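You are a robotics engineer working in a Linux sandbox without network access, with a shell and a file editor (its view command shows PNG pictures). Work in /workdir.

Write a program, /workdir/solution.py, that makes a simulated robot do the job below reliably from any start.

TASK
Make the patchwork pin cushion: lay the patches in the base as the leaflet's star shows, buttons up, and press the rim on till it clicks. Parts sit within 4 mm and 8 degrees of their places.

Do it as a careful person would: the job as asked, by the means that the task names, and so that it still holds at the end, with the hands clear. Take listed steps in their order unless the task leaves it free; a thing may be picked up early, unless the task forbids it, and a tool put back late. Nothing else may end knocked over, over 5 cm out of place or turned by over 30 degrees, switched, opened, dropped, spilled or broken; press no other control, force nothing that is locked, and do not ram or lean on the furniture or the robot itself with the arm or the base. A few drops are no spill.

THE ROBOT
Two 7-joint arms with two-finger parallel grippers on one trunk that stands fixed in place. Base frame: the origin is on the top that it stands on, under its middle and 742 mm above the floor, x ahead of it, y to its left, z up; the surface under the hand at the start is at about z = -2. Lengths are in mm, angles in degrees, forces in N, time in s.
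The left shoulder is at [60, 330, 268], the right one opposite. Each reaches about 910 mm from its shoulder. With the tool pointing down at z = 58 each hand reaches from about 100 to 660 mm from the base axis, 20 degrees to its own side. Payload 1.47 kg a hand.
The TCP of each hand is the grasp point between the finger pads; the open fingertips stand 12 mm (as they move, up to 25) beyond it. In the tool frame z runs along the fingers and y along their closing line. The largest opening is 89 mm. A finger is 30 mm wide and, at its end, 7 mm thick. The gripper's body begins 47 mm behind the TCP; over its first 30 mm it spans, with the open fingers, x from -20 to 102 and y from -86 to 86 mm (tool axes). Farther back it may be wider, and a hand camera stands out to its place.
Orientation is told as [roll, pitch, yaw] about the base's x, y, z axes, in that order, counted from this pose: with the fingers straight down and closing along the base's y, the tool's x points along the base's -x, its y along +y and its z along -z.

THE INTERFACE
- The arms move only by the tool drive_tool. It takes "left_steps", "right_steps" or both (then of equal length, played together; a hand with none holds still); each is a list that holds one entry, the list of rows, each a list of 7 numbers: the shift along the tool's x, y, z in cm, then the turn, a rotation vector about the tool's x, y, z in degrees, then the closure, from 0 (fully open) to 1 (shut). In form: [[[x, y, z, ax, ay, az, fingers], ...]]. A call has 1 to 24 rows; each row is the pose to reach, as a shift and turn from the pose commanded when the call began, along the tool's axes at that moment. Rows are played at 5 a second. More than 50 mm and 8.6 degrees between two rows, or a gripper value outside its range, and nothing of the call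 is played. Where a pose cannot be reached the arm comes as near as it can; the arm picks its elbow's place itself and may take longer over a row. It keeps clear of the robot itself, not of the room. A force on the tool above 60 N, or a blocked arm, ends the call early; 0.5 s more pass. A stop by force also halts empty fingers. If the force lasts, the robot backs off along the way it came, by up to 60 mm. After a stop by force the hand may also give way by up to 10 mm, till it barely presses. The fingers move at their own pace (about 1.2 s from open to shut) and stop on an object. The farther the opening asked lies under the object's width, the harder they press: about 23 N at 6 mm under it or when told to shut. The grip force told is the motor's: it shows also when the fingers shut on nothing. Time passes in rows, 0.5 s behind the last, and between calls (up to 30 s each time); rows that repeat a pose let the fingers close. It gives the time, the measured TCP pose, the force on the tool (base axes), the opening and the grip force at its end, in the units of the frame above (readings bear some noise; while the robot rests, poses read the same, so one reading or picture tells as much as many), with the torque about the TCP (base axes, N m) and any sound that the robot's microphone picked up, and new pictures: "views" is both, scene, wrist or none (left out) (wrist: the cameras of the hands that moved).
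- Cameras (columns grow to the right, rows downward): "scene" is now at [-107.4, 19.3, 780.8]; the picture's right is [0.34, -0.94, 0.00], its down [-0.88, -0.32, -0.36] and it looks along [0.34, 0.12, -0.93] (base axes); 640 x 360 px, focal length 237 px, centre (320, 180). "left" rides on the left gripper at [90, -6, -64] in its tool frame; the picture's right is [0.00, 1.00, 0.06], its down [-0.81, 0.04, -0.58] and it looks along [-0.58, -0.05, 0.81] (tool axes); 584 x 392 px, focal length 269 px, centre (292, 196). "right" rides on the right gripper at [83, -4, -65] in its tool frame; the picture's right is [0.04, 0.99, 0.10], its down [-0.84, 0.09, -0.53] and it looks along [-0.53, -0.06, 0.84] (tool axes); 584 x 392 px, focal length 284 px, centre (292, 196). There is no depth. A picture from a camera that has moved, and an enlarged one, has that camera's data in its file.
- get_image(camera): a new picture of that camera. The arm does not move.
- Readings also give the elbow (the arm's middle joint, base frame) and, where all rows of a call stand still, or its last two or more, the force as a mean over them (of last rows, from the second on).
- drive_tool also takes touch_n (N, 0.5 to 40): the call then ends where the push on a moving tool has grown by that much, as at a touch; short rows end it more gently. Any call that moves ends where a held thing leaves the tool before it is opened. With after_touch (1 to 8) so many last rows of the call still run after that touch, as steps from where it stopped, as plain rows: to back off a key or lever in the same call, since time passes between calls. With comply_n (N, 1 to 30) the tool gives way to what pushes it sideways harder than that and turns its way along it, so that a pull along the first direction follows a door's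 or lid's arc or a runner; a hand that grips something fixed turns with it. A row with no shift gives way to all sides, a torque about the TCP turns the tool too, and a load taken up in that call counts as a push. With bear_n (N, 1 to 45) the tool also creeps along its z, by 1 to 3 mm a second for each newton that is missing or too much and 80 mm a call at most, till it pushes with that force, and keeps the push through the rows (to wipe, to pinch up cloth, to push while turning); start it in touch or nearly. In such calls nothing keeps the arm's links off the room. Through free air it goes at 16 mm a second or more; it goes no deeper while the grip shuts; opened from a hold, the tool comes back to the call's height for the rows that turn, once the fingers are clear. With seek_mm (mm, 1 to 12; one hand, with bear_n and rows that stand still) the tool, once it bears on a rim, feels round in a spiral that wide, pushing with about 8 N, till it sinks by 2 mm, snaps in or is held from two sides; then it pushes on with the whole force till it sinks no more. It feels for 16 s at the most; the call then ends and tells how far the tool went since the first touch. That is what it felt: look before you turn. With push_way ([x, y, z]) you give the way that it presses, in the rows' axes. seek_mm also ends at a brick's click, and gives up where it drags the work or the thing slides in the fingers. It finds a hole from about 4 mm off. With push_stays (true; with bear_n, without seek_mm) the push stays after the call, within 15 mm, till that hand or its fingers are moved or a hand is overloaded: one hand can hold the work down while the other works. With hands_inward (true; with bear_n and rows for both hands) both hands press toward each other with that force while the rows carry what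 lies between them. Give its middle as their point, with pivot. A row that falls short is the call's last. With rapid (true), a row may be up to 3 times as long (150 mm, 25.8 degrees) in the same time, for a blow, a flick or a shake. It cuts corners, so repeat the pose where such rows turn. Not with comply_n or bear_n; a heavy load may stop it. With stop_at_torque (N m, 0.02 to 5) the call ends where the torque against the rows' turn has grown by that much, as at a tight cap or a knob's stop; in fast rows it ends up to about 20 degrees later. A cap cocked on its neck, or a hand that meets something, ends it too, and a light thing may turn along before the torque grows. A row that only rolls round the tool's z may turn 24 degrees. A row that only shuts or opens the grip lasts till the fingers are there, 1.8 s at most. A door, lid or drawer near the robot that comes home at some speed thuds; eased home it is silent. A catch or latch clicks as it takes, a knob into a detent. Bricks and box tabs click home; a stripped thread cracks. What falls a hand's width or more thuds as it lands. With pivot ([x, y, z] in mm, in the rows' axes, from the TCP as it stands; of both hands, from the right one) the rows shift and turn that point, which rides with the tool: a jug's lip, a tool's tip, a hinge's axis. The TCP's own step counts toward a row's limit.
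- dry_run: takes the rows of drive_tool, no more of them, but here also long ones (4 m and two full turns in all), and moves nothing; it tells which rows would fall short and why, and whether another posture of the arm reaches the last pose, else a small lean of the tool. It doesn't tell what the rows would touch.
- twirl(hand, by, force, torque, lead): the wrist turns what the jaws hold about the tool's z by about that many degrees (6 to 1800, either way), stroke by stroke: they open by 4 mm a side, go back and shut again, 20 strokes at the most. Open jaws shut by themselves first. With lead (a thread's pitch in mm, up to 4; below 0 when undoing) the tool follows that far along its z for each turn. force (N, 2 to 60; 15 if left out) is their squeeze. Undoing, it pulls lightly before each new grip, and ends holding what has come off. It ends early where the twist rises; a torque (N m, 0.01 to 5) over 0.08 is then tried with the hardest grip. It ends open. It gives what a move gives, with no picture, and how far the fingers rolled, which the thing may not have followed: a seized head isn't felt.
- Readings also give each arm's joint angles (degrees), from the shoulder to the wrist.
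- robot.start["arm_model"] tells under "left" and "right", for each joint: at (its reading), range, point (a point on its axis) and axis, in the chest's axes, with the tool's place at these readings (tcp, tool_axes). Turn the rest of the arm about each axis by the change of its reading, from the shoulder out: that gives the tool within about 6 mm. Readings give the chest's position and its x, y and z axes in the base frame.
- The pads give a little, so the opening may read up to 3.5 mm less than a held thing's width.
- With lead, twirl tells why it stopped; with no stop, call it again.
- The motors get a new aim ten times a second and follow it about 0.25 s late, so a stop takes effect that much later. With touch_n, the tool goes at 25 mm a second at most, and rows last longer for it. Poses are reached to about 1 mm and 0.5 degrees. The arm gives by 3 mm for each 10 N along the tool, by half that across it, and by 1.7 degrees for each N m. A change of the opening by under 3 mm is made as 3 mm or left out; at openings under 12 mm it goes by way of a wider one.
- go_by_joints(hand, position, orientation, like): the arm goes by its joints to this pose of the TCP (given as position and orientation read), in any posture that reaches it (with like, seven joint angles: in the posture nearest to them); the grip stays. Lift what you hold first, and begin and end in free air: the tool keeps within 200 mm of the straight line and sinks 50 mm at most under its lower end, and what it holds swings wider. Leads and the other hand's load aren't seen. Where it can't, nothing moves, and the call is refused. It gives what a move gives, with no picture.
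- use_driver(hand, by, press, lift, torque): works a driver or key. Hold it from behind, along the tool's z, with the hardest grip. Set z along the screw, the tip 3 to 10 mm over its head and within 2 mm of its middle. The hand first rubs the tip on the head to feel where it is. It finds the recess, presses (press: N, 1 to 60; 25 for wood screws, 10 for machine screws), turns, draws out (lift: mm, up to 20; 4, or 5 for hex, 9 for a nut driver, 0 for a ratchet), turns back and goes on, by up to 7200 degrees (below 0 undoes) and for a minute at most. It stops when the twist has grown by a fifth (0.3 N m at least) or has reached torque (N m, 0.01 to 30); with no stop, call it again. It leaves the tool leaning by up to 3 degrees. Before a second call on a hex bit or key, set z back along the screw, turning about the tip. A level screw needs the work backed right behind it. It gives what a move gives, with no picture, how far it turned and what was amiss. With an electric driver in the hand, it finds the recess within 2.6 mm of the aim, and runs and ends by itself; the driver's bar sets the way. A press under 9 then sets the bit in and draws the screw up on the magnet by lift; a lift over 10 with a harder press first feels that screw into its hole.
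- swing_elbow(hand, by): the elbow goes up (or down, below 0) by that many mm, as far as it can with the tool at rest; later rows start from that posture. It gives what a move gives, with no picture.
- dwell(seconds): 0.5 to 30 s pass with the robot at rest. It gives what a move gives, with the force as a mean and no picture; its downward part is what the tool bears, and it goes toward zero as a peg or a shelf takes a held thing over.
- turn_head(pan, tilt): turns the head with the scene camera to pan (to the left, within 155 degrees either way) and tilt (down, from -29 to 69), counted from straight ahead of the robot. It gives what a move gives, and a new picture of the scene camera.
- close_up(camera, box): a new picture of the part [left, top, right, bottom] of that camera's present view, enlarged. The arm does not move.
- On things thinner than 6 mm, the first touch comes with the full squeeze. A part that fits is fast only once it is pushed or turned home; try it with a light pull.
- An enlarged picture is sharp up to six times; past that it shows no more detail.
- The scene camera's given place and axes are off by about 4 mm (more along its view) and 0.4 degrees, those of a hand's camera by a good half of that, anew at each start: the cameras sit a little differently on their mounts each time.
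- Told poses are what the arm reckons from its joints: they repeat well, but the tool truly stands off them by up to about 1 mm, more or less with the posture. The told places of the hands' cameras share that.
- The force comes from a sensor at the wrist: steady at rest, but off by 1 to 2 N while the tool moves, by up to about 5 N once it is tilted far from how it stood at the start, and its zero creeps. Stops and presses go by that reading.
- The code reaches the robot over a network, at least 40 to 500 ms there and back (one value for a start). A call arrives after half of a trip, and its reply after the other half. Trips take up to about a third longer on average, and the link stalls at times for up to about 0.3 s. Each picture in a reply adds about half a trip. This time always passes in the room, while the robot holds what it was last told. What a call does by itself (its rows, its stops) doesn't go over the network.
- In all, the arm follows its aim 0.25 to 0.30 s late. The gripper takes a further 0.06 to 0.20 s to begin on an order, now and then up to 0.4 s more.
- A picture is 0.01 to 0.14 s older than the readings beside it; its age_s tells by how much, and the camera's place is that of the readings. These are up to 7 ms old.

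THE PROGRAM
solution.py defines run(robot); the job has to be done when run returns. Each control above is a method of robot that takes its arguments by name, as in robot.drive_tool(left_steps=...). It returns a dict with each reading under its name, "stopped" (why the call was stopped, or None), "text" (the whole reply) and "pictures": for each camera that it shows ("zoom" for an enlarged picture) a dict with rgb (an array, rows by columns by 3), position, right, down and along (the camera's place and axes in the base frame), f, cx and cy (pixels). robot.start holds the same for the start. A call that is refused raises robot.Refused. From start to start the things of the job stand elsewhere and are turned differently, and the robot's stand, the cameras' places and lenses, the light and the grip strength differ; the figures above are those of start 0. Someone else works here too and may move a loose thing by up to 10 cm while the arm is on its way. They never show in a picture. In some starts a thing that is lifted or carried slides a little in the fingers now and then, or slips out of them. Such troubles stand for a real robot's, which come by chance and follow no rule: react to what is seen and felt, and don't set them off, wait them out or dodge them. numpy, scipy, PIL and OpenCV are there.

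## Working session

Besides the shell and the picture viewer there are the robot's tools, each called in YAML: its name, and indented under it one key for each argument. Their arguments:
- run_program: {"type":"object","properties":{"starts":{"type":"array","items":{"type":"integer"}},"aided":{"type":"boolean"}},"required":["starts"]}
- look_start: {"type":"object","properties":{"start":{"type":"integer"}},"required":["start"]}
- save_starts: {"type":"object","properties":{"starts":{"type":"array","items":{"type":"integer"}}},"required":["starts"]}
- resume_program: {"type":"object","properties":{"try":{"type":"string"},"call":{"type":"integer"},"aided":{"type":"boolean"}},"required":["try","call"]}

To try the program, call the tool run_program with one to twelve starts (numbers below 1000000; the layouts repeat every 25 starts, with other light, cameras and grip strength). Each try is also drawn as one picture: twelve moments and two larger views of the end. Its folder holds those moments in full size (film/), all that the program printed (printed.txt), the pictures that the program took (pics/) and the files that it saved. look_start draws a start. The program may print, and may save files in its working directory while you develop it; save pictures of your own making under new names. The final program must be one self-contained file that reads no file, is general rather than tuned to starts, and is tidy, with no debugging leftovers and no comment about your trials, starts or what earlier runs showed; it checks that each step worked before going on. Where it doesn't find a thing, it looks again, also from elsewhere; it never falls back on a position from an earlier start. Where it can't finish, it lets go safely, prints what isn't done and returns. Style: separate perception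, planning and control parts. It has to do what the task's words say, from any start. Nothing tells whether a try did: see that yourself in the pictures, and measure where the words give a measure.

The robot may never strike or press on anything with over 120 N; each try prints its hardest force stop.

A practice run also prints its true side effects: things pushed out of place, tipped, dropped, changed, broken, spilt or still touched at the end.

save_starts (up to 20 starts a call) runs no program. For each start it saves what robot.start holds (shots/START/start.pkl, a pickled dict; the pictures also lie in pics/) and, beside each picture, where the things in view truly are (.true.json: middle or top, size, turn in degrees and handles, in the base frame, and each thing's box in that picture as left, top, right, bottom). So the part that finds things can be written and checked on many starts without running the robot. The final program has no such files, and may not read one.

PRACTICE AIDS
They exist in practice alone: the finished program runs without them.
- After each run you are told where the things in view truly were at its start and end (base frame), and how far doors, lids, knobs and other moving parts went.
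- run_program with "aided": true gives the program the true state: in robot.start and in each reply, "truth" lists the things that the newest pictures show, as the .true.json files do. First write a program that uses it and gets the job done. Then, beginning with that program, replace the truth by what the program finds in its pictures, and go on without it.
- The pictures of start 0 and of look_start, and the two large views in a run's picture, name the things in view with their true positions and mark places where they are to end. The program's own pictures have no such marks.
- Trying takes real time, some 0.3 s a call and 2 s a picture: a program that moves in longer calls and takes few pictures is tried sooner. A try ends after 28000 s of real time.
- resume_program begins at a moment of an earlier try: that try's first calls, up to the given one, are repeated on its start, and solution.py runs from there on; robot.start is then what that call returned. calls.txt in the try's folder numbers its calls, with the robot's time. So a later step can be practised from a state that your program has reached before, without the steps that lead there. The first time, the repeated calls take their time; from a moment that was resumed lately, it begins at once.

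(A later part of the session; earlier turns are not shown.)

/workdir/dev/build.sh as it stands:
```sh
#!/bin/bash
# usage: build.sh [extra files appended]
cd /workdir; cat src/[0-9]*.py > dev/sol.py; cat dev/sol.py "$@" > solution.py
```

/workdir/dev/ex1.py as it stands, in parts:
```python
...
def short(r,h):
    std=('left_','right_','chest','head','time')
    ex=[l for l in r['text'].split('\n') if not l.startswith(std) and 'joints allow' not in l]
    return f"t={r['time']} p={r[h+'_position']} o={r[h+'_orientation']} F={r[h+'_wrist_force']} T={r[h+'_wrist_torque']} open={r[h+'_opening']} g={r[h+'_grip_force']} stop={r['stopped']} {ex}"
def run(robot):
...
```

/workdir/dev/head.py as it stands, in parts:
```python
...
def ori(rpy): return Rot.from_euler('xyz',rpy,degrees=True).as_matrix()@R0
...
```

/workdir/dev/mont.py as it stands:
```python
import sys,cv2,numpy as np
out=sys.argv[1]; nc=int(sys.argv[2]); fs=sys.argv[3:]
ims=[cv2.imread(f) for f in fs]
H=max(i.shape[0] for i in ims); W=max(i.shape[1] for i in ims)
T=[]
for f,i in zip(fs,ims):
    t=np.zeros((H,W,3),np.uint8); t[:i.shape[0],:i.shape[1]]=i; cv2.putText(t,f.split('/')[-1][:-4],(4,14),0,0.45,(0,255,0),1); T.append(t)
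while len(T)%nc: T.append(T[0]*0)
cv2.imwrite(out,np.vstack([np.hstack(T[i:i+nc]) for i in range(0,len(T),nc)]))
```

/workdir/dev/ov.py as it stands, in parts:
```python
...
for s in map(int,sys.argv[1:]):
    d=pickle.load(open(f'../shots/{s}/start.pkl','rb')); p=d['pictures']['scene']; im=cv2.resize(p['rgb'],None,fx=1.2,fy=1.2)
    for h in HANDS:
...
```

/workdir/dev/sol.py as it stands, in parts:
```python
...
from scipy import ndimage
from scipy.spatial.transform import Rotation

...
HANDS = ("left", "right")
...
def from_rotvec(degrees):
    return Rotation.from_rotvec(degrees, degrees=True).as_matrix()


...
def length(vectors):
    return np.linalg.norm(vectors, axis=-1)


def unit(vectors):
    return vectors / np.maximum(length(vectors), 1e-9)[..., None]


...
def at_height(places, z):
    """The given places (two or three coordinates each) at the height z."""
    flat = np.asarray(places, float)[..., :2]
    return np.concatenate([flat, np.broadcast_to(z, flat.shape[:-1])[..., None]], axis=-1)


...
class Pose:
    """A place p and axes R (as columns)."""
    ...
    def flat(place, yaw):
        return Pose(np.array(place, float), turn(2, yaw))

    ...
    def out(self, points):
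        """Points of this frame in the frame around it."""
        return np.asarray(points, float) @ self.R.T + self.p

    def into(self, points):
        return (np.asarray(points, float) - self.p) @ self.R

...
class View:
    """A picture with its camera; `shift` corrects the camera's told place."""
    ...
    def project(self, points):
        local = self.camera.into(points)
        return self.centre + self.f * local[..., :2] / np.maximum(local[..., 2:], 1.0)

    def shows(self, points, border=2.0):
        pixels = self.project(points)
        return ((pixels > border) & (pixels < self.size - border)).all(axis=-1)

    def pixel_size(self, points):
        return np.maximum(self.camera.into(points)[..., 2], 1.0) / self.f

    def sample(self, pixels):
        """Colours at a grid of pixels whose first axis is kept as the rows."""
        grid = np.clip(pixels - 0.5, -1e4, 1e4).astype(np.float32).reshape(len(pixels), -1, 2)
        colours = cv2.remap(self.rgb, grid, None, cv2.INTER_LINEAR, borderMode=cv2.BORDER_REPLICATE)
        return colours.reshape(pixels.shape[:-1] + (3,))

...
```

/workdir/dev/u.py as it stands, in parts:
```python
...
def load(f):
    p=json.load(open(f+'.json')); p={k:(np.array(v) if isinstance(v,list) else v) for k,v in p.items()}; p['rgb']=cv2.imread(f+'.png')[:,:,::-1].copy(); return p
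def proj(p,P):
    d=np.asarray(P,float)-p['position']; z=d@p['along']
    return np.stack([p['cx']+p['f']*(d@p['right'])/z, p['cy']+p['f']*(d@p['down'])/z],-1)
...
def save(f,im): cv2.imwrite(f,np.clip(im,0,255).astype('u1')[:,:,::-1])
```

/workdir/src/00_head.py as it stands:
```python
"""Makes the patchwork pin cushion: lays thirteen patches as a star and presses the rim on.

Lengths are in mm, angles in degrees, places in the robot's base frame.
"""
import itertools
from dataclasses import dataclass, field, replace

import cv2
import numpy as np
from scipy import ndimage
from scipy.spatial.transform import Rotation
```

```bash
cd /workdir; ls runs; R=$(ls -d runs/* | tail -1); ls $R; ls $R/pics/*.png | xargs -n1 basename | tr '\n' ' '; df -h . | tail -1
```

```text
003_start0
004_start0
005_start0
006_start0
006_start1
006_start10
006_start11
006_start2
006_start3
006_start4
006_start5
006_start6
006_start7
006_start8
006_start9
calls.txt
film
film.png
log.pkl
pics
printed.txt
solution.py
000_left.png 000_right.png 000_scene.png 005_scene.png 006_zoom.png 007_zoom.png 008_zoom.png 009_zoom.png 010_zoom.png 011_zoom.png 012_left.png 013_zoom.png 014_zoom.png 016_right.png 017_zoom.png 018_zoom.png /dev/vda        252G  1.6G   80G   2% /
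```

```bash
cd /workdir; P=runs/006_start7/pics; Q=runs/006_start5/pics; python3 dev/mont.py dev/m.png 3 $P/005_scene.png $P/006_zoom.png $P/011_zoom.png $Q/006_zoom.png $Q/013_zoom.png $Q/014_zoom.png
cat >> dev/u.py <<'E'
import pickle,glob,os
def log(d,pics=True):
    f=open(d+'/log.pkl','rb'); L=[]
    while True:
        try: L.append(pickle.load(f))
        except Exception: break
    if pics:
        ix=d+'/index.pkl'
        try: S=pickle.load(open(f'/tmp/ix_{os.path.basename(d)}.pkl','rb'))
        except Exception:
            S={int(cv2.imread(x).sum(dtype=np.int64)):os.path.abspath(x) for x in glob.glob(d+'/pics/*.png')}; pickle.dump(S,open(f'/tmp/ix_{os.path.basename(d)}.pkl','wb'))
        class Pic(dict):
            def __missing__(s,k):
                if k=='rgb': return cv2.imread(s['file'])[:,:,::-1].copy()
                raise KeyError(k)
        for n,kw,r in L:
            for c in r.get('pictures',{}):
                r['pictures'][c]=Pic(r['pictures'][c],file=S.get(r['pictures'][c]['sum']))
    return L
def things(L):
    th={}
    for n,kw,r in L:
        for t in r.get('truth') or []: th[(t['name'],tuple(t['centre']))]=t
    return list(th.values())
E
cd dev; python3 -c "
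import u
L=u.log('../runs/006_start7')
for n,kw,r in L[:6]: print(n,r.get('time'),r.get('right_joint angles'),[(t['centre'],t['yaw'],t['tilt']) for t in r['truth'] if 'leaf' in t['name']],[p['file'] for p in r['pictures'].values()])
"
```

```text
start 0.0 [44.9, -7.9, -15.9, 117.8, -2.3, 69.9, -150.0] [([240.0, -73.0, 131.0], 85.0, 0)] ['/workdir/runs/006_start7/pics/000_scene.png', '/workdir/runs/006_start7/pics/000_right.png', '/workdir/runs/006_start7/pics/000_left.png']
drive_tool 1.4 [44.6, -8.5, -15.1, 107.5, -2.2, 80.8, -150.0] [([240.0, -73.0, 131.0], 85.0, 0)] []
go_by_joints 5.5 [44.6, -8.5, -15.2, 107.4, -2.2, 80.8, -150.0] [([240.0, -73.0, 131.0], 85.0, 0)] []
go_by_joints 9.5 [-72.4, -9.4, -2.3, 108.6, -0.6, 80.8, 0.5] [] []
turn_head 11.1 [-72.4, -9.4, -2.3, 108.7, -0.6, 80.8, 0.4] [] ['/workdir/runs/006_start7/pics/005_scene.png']
close_up None None [] ['/workdir/runs/006_start7/pics/006_zoom.png']
```

View /workdir/dev/m.png

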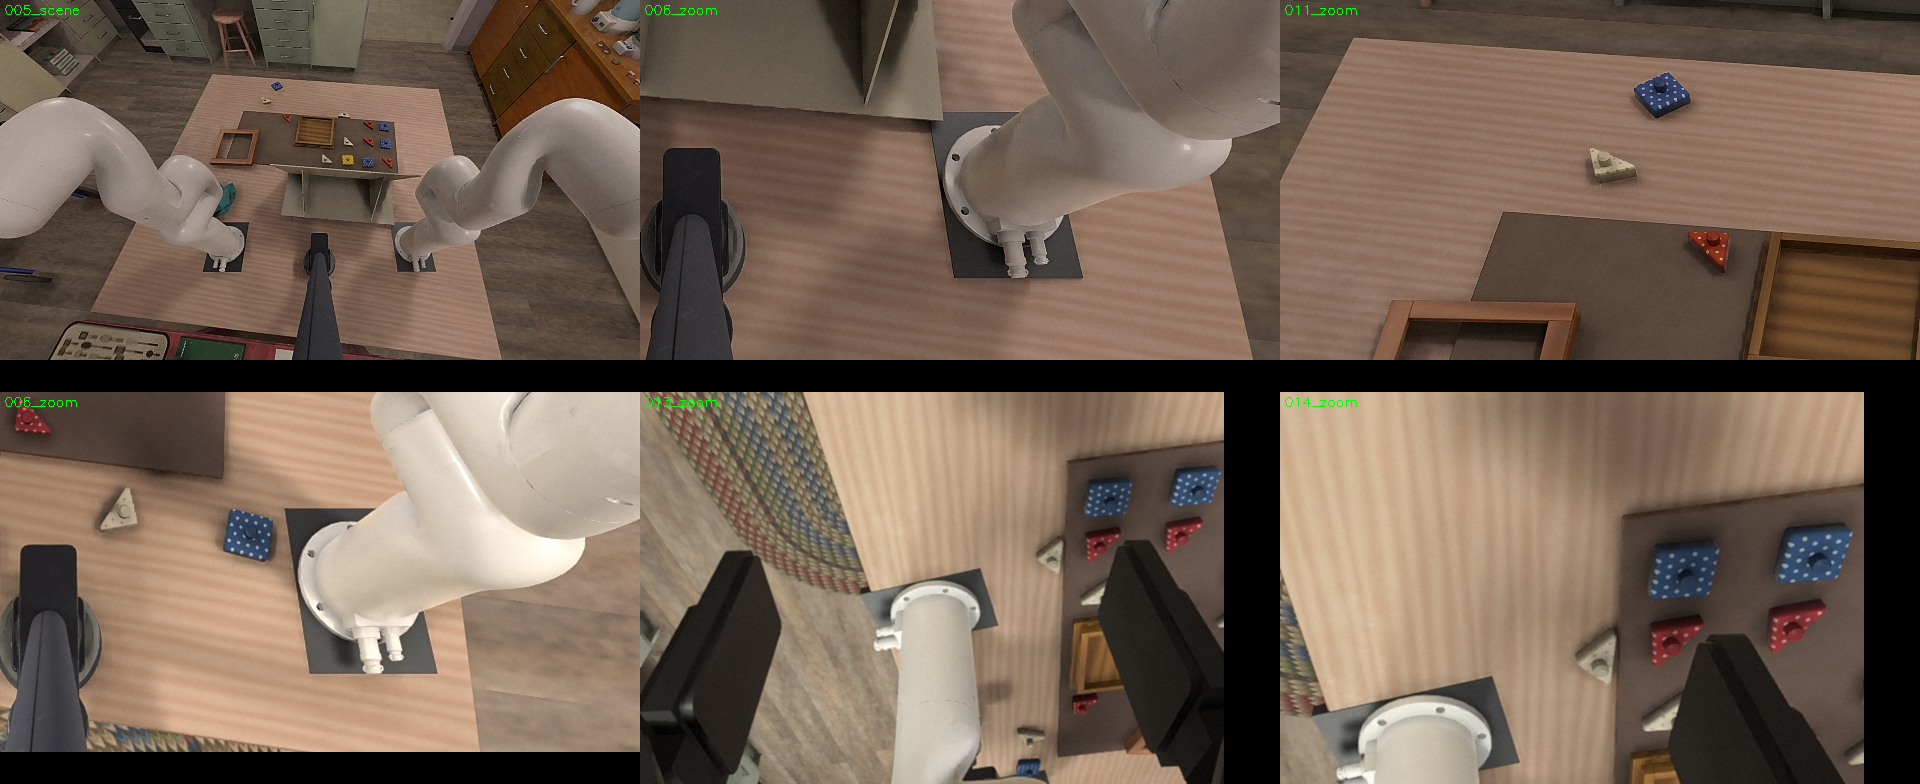

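```bash
cd /workdir/dev; cat > ov2.py <<'E'
from sol import *
import u
def lines():
    L=[]
    b,t=(-95,2),(43,264)
    S=[(-210,*b),(210,*b),(210,*t),(-210,*t)]
    L+= [(S[i],S[(i+1)%4]) for i in range(4)]
    S=[(-190,-95,2),(-190,96,2),(190,96,2),(190,-95,2)]
    L+= [(S[i],S[(i+1)]) for i in range(3)]
    for x in(-126,126): L+=[((x,90,2),(x,14,210))]
    return np.array(L,float)
T=[]
for s,ks in((7,(7,8)),(11,(8,)),(5,(10,))):
    L=u.log(f'../runs/006_start{s}'); t=[t for t in u.things(L) if 'leaf' in t['name']][0]
    P=Pose.flat([*t['centre'][:2],t['foot_top_z'][0]],t['yaw'])
    for k in ks:
        p=L[k][2]['pictures']['zoom']; im=p['rgb']
        for e in lines():
            for q in u.proj(p,P.out(np.linspace(e[0],e[1],25))): cv2.circle(im,tuple((q-.5).round().astype(int).tolist()),1,(0,255,0),-1)
        T.append(im)
u.save('m.png',np.vstack([np.hstack(T[:2]),np.hstack(T[2:])]))
# fingers
T=[]
def fing(o):
    tip=np.interp(o,[0,14,22,34,44,62,88.7],[24.4,25.2,25.2,24.6,23.6,20.6,12]); E=[]
    for s in(-1,1):
        for (y0,y1,z0,x) in((0,7,0,15),(7,13,-18,10)):
            c=np.array([[xx,s*(o/2+y),tip+z] for xx in(-x,x) for y in(y0,y1) for z in(z0,-45)])
            E+=[(c[i],c[j]) for i in range(8) for j in range(i) if bin(i^j).count('1')==1]
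    return np.array(E)
from head import ori
def draw(p,T0,o,crop):
    im=cv2.resize(np.clip(p['rgb']*2.,0,255).astype('u1'),None,fx=2,fy=2)
    for e in fing(o):
        for q in u.proj(p,T0.out(np.linspace(e[0],e[1],int(length(e[1]-e[0]))+1))): cv2.circle(im,tuple((q*2-.5).round().astype(int).tolist()),0,(0,255,0),-1)
    return im[200:]
p=u.load('../runs/005_start0/pics/065_zoom')
T.append(draw(p,Pose(np.array([402.7, 332.9, 46.2]),ori([0.1, 0.1, 97.9])),13.9,0)[:,330:860])
L=u.log('../runs/006_start0'); r=L[4][2]
T.append(draw(L[12][2]['pictures']['zoom'],Pose(np.array(r['left_position']),ori(r['left_orientation'])),88.7,0))
u.save('m2.png',np.hstack(T))
E
python3 ov2.py
```

```text
(no output)
```

View /workdir/dev/m.png

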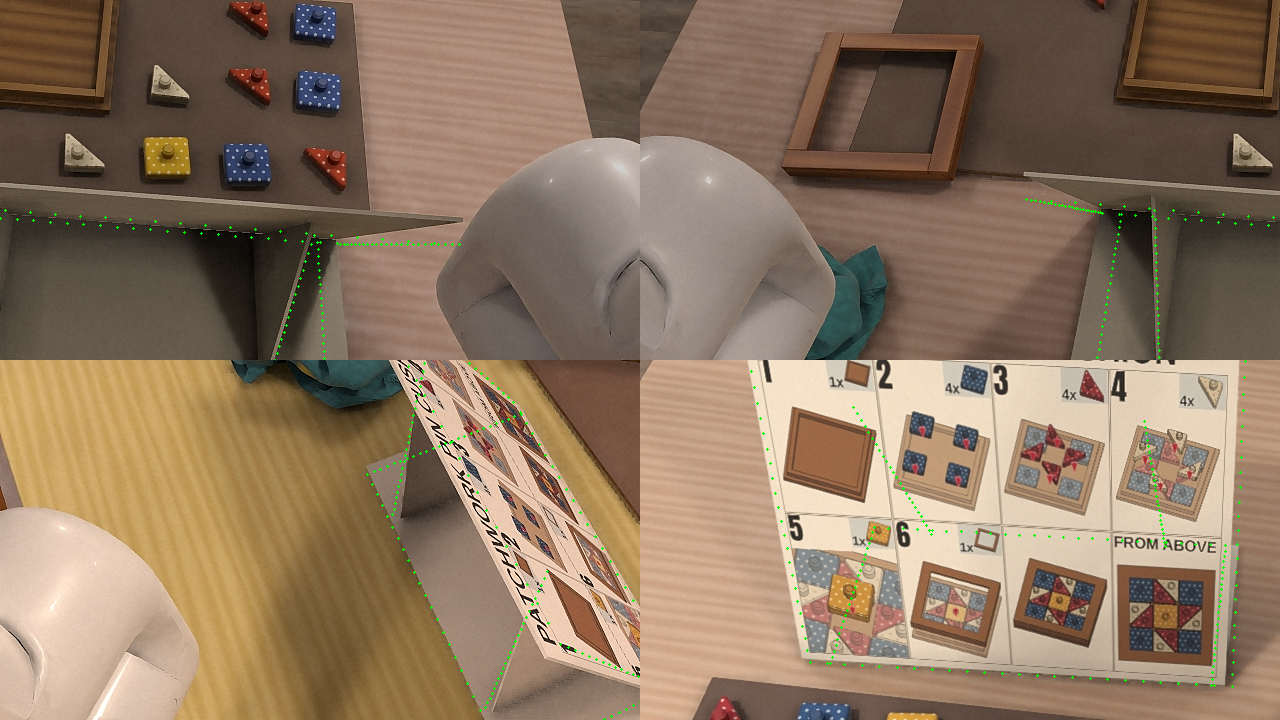

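View /workdir/dev/m2.png

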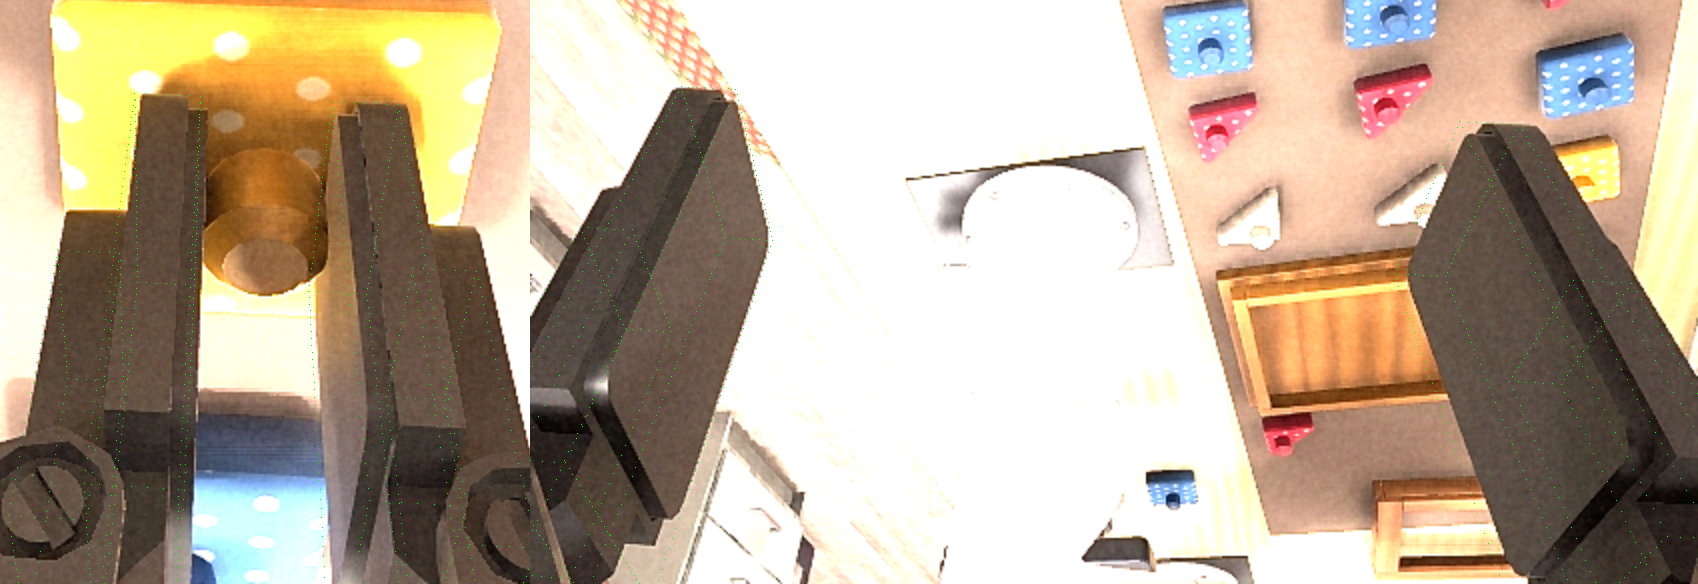

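```bash
cd /workdir/src; cat > 22_fit.py <<'E'

@dataclass(frozen=True, eq=False)
class Solid:
    """A convex body: the points x with normals @ x <= reach."""
    normals: np.ndarray
    reach: np.ndarray

    @staticmethod
    def around(points):
        planes = np.unique(ConvexHull(points).equations.round(5), axis=0)
        return Solid(planes[:, :3], -planes[:, 3])

    @staticmethod
    def box(xs, ys, zs):
        return Solid(np.vstack([np.eye(3), -np.eye(3)]),
                     np.array([max(xs), max(ys), max(zs), -min(xs), -min(ys), -min(zs)], float))

    def placed(self, pose):
        normals = self.normals @ pose.R.T
        return Solid(normals, self.reach + normals @ pose.p)

    def grown(self, by):
        return Solid(self.normals, self.reach + by)

    def hides(self, points, eye):
        """Which points have this body between them and the eye."""
        slack = self.reach - self.normals @ eye
        rate = (points - eye) @ self.normals.T
        rate = np.where(np.abs(rate) < 1e-9, 1e-9, rate)
        share = slack / rate
        enters = np.where(rate < 0, share, 0.0).max(axis=-1)
        leaves = np.where(rate > 0, share, 1.0).min(axis=-1)
        return enters < leaves


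def hidden(points, eye, solids):
    covered = np.zeros(np.shape(points)[:-1], bool)
    for solid in solids:
        covered |= solid.hides(points, eye)
    return covered


def cut_line(a, b, pitch, trim=0.0):
    """A line as an array (n, 2, 3) of short pieces, leaving out `trim` at both ends."""
    a, b = np.asarray(a, float), np.asarray(b, float)
    inset = trim * unit(b - a)
    count = max(1, round((length(b - a) - 2 * trim) / pitch))
    stops = np.linspace(a + inset, b - inset, count + 1)
    return np.stack([stops[:-1], stops[1:]], axis=1)


def cut_loop(corners, z, pitch, trim=0.0):
    """The sides of a level polygon as short pieces; sides too short to trim are left out."""
    corners = at_height(corners, z)
    sides = zip(corners, np.roll(corners, -1, axis=0))
    return np.concatenate([cut_line(a, b, pitch, trim) for a, b in sides if length(b - a) > 4 * trim])


class EdgeScan:
    """How strong an edge the picture has at each distance beside some pieces of line."""

    def __init__(self, view, pieces, reach):
        self.view, self.middles = view, pieces.mean(axis=1)
        self.scale = view.pixel_size(self.middles)
        ends = view.project(pieces)
        along = unit(ends[:, 1] - ends[:, 0])
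        self.across = np.stack([along[:, 1], -along[:, 0]], axis=1)
        self.step = float(np.median(self.scale)) / 2
        self.half = int(reach / self.step) + 8
        offsets = np.arange(-self.half, self.half + 1) * self.step / self.scale[:, None]
        spots = np.linspace(ends[:, 0], ends[:, 1], 9, axis=1)
        pixels = spots[:, None] + offsets[:, :, None, None] * self.across[:, None, None]
        ranked = np.sort(view.sample(pixels), axis=2)  # the middle values pass over printed dots
        profile = ranked[:, :, 2:6].mean(axis=2)
        slope = length(ndimage.gaussian_filter1d(profile, 1.8, axis=1, order=1))
        level = ndimage.uniform_filter1d(length(profile), 25, axis=1) + 60.0
        self.slope = slope
        self.strength = slope / (slope + 0.014 * level)

    def shifts(self, motions):
        """How far each piece moves across itself for motions (pieces, k, 3) of its middle."""
        moved = self.view.project(self.middles[:, None] + 0.01 * motions)
        pixels = (moved - self.view.project(self.middles)[:, None]) / 0.01
        return np.einsum("nki,ni->nk", pixels, self.across) * self.scale[:, None]

    def support(self, offsets, slack):
        """Edge strength within `slack` of the offsets (..., pieces)."""
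        size = 2 * int(slack / self.step) + 1
        spread = ndimage.maximum_filter1d(self.strength, size, axis=1)
        spread = ndimage.uniform_filter1d(spread, size, axis=1)
        index = np.clip(np.rint(offsets / self.step).astype(int) + self.half, 0, 2 * self.half)
        return spread[np.arange(len(spread)), index]

    def peaks(self, offsets, slack):
        """Place and strength of the best edge near each offset."""
        s, rows = self.slope, np.arange(len(self.slope))
        places = (np.arange(1, 2 * self.half) - self.half) * self.step
        summit = (s[:, 1:-1] >= s[:, :-2]) & (s[:, 1:-1] > s[:, 2:])
        nearness = np.exp(-0.5 * ((places - offsets[:, None]) / slack) ** 2)
        k = np.argmax(summit * nearness * s[:, 1:-1], axis=1)
        before, top, after = s[rows, k], s[rows, k + 1], s[rows, k + 2]
        fine = np.clip(0.5 * (after - before) / np.maximum(2 * top - before - after, 1e-6), -1, 1)
        return places[k] + fine * self.step, self.strength[rows, k + 1] * summit[rows, k]


@dataclass(frozen=True, eq=False)
class Fit:
    pose: Pose
    score: float  # mean edge strength along the visible outline, 0 to 1
    seen: int     # how many pieces of the outline were in sight


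def best_motion(scan, shifts, ranges, finest):
    """Coarse-to-fine search for the small motion that puts the most pieces on edges."""
    lever = np.maximum(np.abs(shifts).max(axis=0), 1e-3)
    spans = ranges * lever
    step = max(finest, spans.max() / 6)
    while np.prod(2 * np.floor(spans / step + 0.4) + 1) > 6000:
        step *= 1.2
    counts = np.floor(spans / step + 0.4).astype(int)
    tries = np.array(list(itertools.product(*(range(-n, n + 1) for n in counts)))) * step / lever
    while True:
        merit = scan.support(tries @ shifts.T, 0.6 * step).mean(axis=1)
        merit -= 0.01 * ((tries / np.maximum(ranges, 1e-6)) ** 2).sum(axis=1)
        tries = tries[np.argsort(-merit)[:12]]
        if step <= finest:
            return tries[0]
        step /= 2
        around = itertools.product(*((-1, 0, 1) if span > 0.6 * step else (0,) for span in spans))
        tries = (tries[:, None] + np.array(list(around)) * step / lever).reshape(-1, 6)
        tries = np.unique(np.clip(tries, -ranges, ranges).round(4), axis=0)


def fit_edges(view, outline, pose, ranges, blockers=(), axes=np.eye(3)):
    """Moves a thing's pose till its edges lie on the picture's.

    outline(eye) gives the pieces of edge that the thing shows to an eye, all in its own frame.
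    ranges bound the three shifts and three turns along and about `axes`.
    """
    ranges = np.array(ranges, float)
    firmness = np.diag(1 / np.maximum(ranges / 2, 1e-3) ** 2)
    total, fit = np.zeros(6), Fit(pose, 0.0, 0)
    for share in (1.0, 0.25, 0.0):
        pieces = fit.pose.out(outline(fit.pose.into(view.camera.p)))
        clear = view.shows(pieces) & ~hidden(pieces, view.camera.p, blockers)
        pieces = pieces[clear.all(axis=1)]
        if len(pieces) < 5:
            return Fit(fit.pose, 0.0, len(pieces))
        arms = pieces.mean(axis=1) - fit.pose.p
        motions = np.concatenate([np.broadcast_to(axes.T, (len(arms), 3, 3)),
                                  np.radians(np.cross(axes.T, arms[:, None]))], axis=1)
        scan = EdgeScan(view, pieces, 2.0 + share * length(length(motions).max(axis=0) * ranges))
        shifts = scan.shifts(motions)
        noise = max(0.2, scan.step)
        motion = best_motion(scan, shifts, share * ranges, 2 * noise)
        for slack in (3 * noise, 2 * noise, 2 * noise, 1.5 * noise):
            places, strength = scan.peaks(shifts @ motion, 3 * noise)
            weight = strength / (1 + ((places - shifts @ motion) / slack) ** 2) ** 2 / noise ** 2
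            motion = np.linalg.solve(shifts.T @ (weight[:, None] * shifts) + firmness,
                                     shifts.T @ (weight * places) - firmness @ total)
        total += motion
        agreement = np.exp(-0.5 * ((places - shifts @ motion) / (2.5 * noise)) ** 2)
        moved = Pose(fit.pose.p + axes @ motion[:3], from_rotvec(axes @ motion[3:]) @ fit.pose.R)
        fit = Fit(moved, float(np.mean(strength * agreement)), len(pieces))
    return fit

E
sed -i 's/^from scipy.spatial.transform/from scipy.spatial import ConvexHull\nfrom scipy.spatial.transform/' 00_head.py
cd ../dev; ./build.sh; cat > calf.py <<'E'
from sol import *
import u,pickle
from head import ori
np.set_printoptions(precision=2,suppress=True,linewidth=200)
# finger silhouette model; params: x half of plate, outer y, tip z, pad far x, pad tip z, pad y, block x, block y, block z
def model(k,o):
    xh,yo,zt,xp,zp,yp,xb,yb,zb=k; E=[]
    for s in(-1,1):
        y=lambda v:s*(o/2+v)
        E+=[cut_line((xh,y(yo),zt-1),(xh,y(yo),zt-15),5),cut_line((xh,y(3),zt),(xh,y(6.5),zt),1.8),
            cut_line((11,y(yp),zp),(-11,y(yp),zp),7),cut_line((-xp,y(yp),zp-4),(-xp,y(yp),zp-28),8),
            cut_line((xb,y(yb),zb-2),(xb,y(yb),zb-16),7)]
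    return np.concatenate(E)
D=[]
for s in range(25):
    d=pickle.load(open(f'../shots/{s}/start.pkl','rb'))
    for h in HANDS: D.append((s,h,View(d['pictures'][h]),Pose(np.array(d[h+'_position']),ori(d[h+'_orientation'])),d[h+'_opening']))
for s in range(12):
    L=u.log(f'../runs/006_start{s}'); r=L[4][2]
    for h,i in(('left',12),('right',15)): D.append((s,h,View(L[i][2]['pictures']['zoom']),Pose(np.array(r[h+'_position']),ori(r[h+'_orientation'])),r[h+'_opening']))
k=np.array([15,7,12,14.5,11.5,0,10,13,-6.])
for it in range(5):
    H=np.eye(9)*.3; H[0,0]=H[5,5]=H[6,6]=H[8,8]=1e4; g=np.zeros(9); out=[]
    for s,h,v,T,o in D:
        f=fit_edges(v,lambda e:model(k,o),T,[7,7,7,0,0,0],axes=T.R); out.append([*T.into(f.pose.p),f.score])
        P=f.pose.out(model(k,o)); sc=EdgeScan(v,P,3); pl,st=sc.peaks(np.zeros(len(P)),1.0 if it<2 else .5); w=st*v.shows(P).all(1)/(1+(pl/(1 if it<3 else .3))**2)
        Jk=sc.shifts(np.stack([(f.pose.out(model(k+e*.01,o))-P).mean(1)/.01 for e in np.eye(9)],1)); Jp=sc.shifts(np.broadcast_to(T.R.T,(len(P),3,3)))
        A=np.linalg.inv(Jp.T@(w[:,None]*Jp)+np.eye(3)*.003); B=Jk.T@(w[:,None]*Jp)
        H+=Jk.T@(w[:,None]*Jk)-B@A@B.T; g+=Jk.T@(w*pl)-B@A@(Jp.T@(w*pl)-.003*T.into(f.pose.p))
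    k=k+np.linalg.solve(H,g); out=np.array(out); print(k,out[:50].mean(0),out[:50].std(0),out[:,3].min())
print('start vs zoom',(out[:24]-out[50:]).mean(0),(out[:24]-out[50:]).std(0),np.abs(out[:24]-out[50:]).max(0)); print(out[:4],np.abs(out).max(0)); print(pl)
E
python3 calf.py
```

```text
[15.    7.42 11.27 14.62 11.52  0.   10.   12.29 -6.  ] [ 0.46  0.07 -1.28  0.72] [2.01 1.27 2.22 0.05] 0.4837534152662707
[15.    7.32 10.87 14.78 11.35  0.   10.   12.14 -6.  ] [ 0.79  0.05 -1.19  0.87] [2.01 1.34 2.22 0.06] 0.4907881233640303
[15.    7.28 10.62 14.85 11.16  0.   10.   12.1  -6.  ] [ 0.96  0.05 -0.99  0.87] [2.01 1.34 2.22 0.06] 0.4988977510645331
[15.    7.26 10.45 14.86 11.01  0.   10.   12.08 -6.  ] [ 1.02  0.05 -0.81  0.88] [2.   1.34 2.22 0.06] 0.500254295327374
[15.    7.25 10.31 14.88 10.89  0.   10.   12.06 -6.  ] [ 1.07  0.07 -0.68  0.87] [1.99 1.27 2.25 0.06] 0.4801188180070171
start vs zoom [ 0.01  0.07 -0.01  0.  ] [0.22 0.29 0.3  0.04] [0.5  0.65 0.7  0.08]
[[ 2.04  0.77 -0.37  0.87]
 [-1.39 -0.67 -1.15  0.89]
 [-2.61 -0.85  0.53  0.8 ]
 [-1.51 -0.44  2.44  0.91]] [5.06 4.78 7.16 0.93]
[-0.09 -0.06 -0.09 -0.08 -0.05  0.07  0.09  0.1   0.08  0.01 -0.05  0.01 -0.03 -0.02 -0.04 -0.04 -0.02 -0.05  0.07  0.09  0.12  0.03  0.   -0.04 -0.12 -0.11]
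```

save_starts:
  starts: [25,26,27,28,29,30,31,32,33,34,35,36,37,38,39,40,41,42,43,44]

```text
shots/25: start.pkl, pics/000_scene.true.json, pics/000_right.true.json, pics/000_left.true.json
shots/26: start.pkl, pics/000_scene.true.json, pics/000_right.true.json, pics/000_left.true.json
shots/27: start.pkl, pics/000_scene.true.json, pics/000_right.true.json, pics/000_left.true.json
shots/28: start.pkl, pics/000_scene.true.json, pics/000_right.true.json, pics/000_left.true.json
shots/29: start.pkl, pics/000_scene.true.json, pics/000_right.true.json, pics/000_left.true.json
shots/30: start.pkl, pics/000_scene.true.json, pics/000_right.true.json, pics/000_left.true.json
shots/31: start.pkl, pics/000_scene.true.json, pics/000_right.true.json, pics/000_left.true.json
shots/32: start.pkl, pics/000_scene.true.json, pics/000_right.true.json, pics/000_left.true.json
shots/33: start.pkl, pics/000_scene.true.json, pics/000_right.true.json, pics/000_left.true.json
shots/34: start.pkl, pics/000_scene.true.json, pics/000_right.true.json, pics/000_left.true.json
shots/35: start.pkl, pics/000_scene.true.json, pics/000_right.true.json, pics/000_left.true.json
shots/36: start.pkl, pics/000_scene.true.json, pics/000_right.true.json, pics/000_left.true.json
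shots/37: start.pkl, pics/000_scene.true.json, pics/000_right.true.json, pics/000_left.true.json
shots/38: start.pkl, pics/000_scene.true.json, pics/000_right.true.json, pics/000_left.true.json
shots/39: start.pkl, pics/000_scene.true.json, pics/000_right.true.json, pics/000_left.true.json
shots/40: start.pkl, pics/000_scene.true.json, pics/000_right.true.json, pics/000_left.true.json
shots/41: start.pkl, pics/000_scene.true.json, pics/000_right.true.json, pics/000_left.true.json
shots/42: start.pkl, pics/000_scene.true.json, pics/000_right.true.json, pics/000_left.true.json
shots/43: start.pkl, pics/000_scene.true.json, pics/000_right.true.json, pics/000_left.true.json
shots/44: start.pkl, pics/000_scene.true.json, pics/000_right.true.json, pics/000_left.true.json
```

save_starts:
  starts: [45,46,47,48,49,50,51,52,53,54,55,56,57,58,59,60,61,62,63,64]

```text
shots/45: start.pkl, pics/000_scene.true.json, pics/000_right.true.json, pics/000_left.true.json
shots/46: start.pkl, pics/000_scene.true.json, pics/000_right.true.json, pics/000_left.true.json
shots/47: start.pkl, pics/000_scene.true.json, pics/000_right.true.json, pics/000_left.true.json
shots/48: start.pkl, pics/000_scene.true.json, pics/000_right.true.json, pics/000_left.true.json
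shots/49: start.pkl, pics/000_scene.true.json, pics/000_right.true.json, pics/000_left.true.json
shots/50: start.pkl, pics/000_scene.true.json, pics/000_right.true.json, pics/000_left.true.json
shots/51: start.pkl, pics/000_scene.true.json, pics/000_right.true.json, pics/000_left.true.json
shots/52: start.pkl, pics/000_scene.true.json, pics/000_right.true.json, pics/000_left.true.json
shots/53: start.pkl, pics/000_scene.true.json, pics/000_right.true.json, pics/000_left.true.json
shots/54: start.pkl, pics/000_scene.true.json, pics/000_right.true.json, pics/000_left.true.json
shots/55: start.pkl, pics/000_scene.true.json, pics/000_right.true.json, pics/000_left.true.json
shots/56: start.pkl, pics/000_scene.true.json, pics/000_right.true.json, pics/000_left.true.json
shots/57: start.pkl, pics/000_scene.true.json, pics/000_right.true.json, pics/000_left.true.json
shots/58: start.pkl, pics/000_scene.true.json, pics/000_right.true.json, pics/000_left.true.json
shots/59: start.pkl, pics/000_scene.true.json, pics/000_right.true.json, pics/000_left.true.json
shots/60: start.pkl, pics/000_scene.true.json, pics/000_right.true.json, pics/000_left.true.json
shots/61: start.pkl, pics/000_scene.true.json, pics/000_right.true.json, pics/000_left.true.json
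shots/62: start.pkl, pics/000_scene.true.json, pics/000_right.true.json, pics/000_left.true.json
shots/63: start.pkl, pics/000_scene.true.json, pics/000_right.true.json, pics/000_left.true.json
shots/64: start.pkl, pics/000_scene.true.json, pics/000_right.true.json, pics/000_left.true.json
```

```bash
cd /workdir/dev; sed -i 's/range(25)/range(65)/; s/:50\]/:130]/g; s/out\[50:\]/out[130:]/g; s/^k=np.array.*/k=np.array([16,7.25,9.7,13.9,10.2,0,11,12.06,-8.])/; s/range(5):/range(4):/' calf.py; echo "print([(d[0],d[1],o.round(2)) for d,o in zip(D,out) if o[3]<.75])" >> calf.py; python3 calf.py
python3 - <<'E'
import json
for s in (7,32,57,22,47):
    print(s,[(t['centre'],t.get('yaw')) for t in json.load(open(f'/workdir/shots/{s}/pics/000_scene.true.json'))['things'] if t['name'][0] in 'cp' or abs(t['centre'][0]-887)<30])
E
```

```text
[16.    7.28  9.75 13.78 10.23 -0.   11.   12.07 -8.  ] [ 0.16  0.09 -0.07  0.88] [1.8  1.43 2.5  0.04] 0.7377639967436325
[16.    7.29  9.79 13.77 10.25 -0.   11.   12.09 -8.  ] [ 0.12  0.09 -0.09  0.88] [1.8  1.43 2.5  0.04] 0.7446265996679133
[16.    7.28  9.79 13.77 10.27 -0.   11.   12.08 -8.  ] [ 0.1   0.09 -0.11  0.88] [1.8  1.43 2.5  0.04] 0.7450855334922927
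[16.    7.25  9.75 13.81 10.29 -0.   11.   12.04 -8.  ] [ 0.11  0.09 -0.13  0.88] [1.8  1.43 2.5  0.04] 0.7457559357689073
start vs zoom [ 0.03  0.07 -0.02  0.  ] [0.22 0.29 0.3  0.04] [0.52 0.65 0.7  0.08]
[[ 1.02  0.76  0.32  0.87]
 [-2.41 -0.67 -0.44  0.89]
 [-3.65 -0.85  1.3   0.8 ]
 [-2.54 -0.44  3.14  0.91]] [4.1  4.06 8.14 0.93]
[-0.09 -0.06 -0.09 -0.07 -0.05  0.09  0.1   0.11  0.11  0.03 -0.03 -0.02 -0.06 -0.02 -0.03 -0.04 -0.03 -0.06  0.06  0.09  0.1   0.02 -0.02 -0.07 -0.09 -0.08]
[(44, 'left', array([-0.09,  1.59, -2.27,  0.75]))]
7 [([887.0, 228.0, 11.0], -53.0), ([478.0, 371.0, 15.0], -93.0), ([240.0, -73.0, 131.0], 85.0)]
32 [([887.0, 229.0, 11.0], -53.0), ([478.0, 371.0, 15.0], -93.0), ([240.0, -73.0, 131.0], 85.0)]
57 [([887.0, 228.0, 11.0], -53.0), ([478.0, 371.0, 15.0], -93.0), ([240.0, -73.0, 131.0], 85.0)]
22 [([432.0, -243.0, 17.0], 120.0), ([625.0, 148.0, 132.0], -92.0)]
47 [([432.0, -243.0, 17.0], 120.0), ([625.0, 148.0, 132.0], -92.0)]
```

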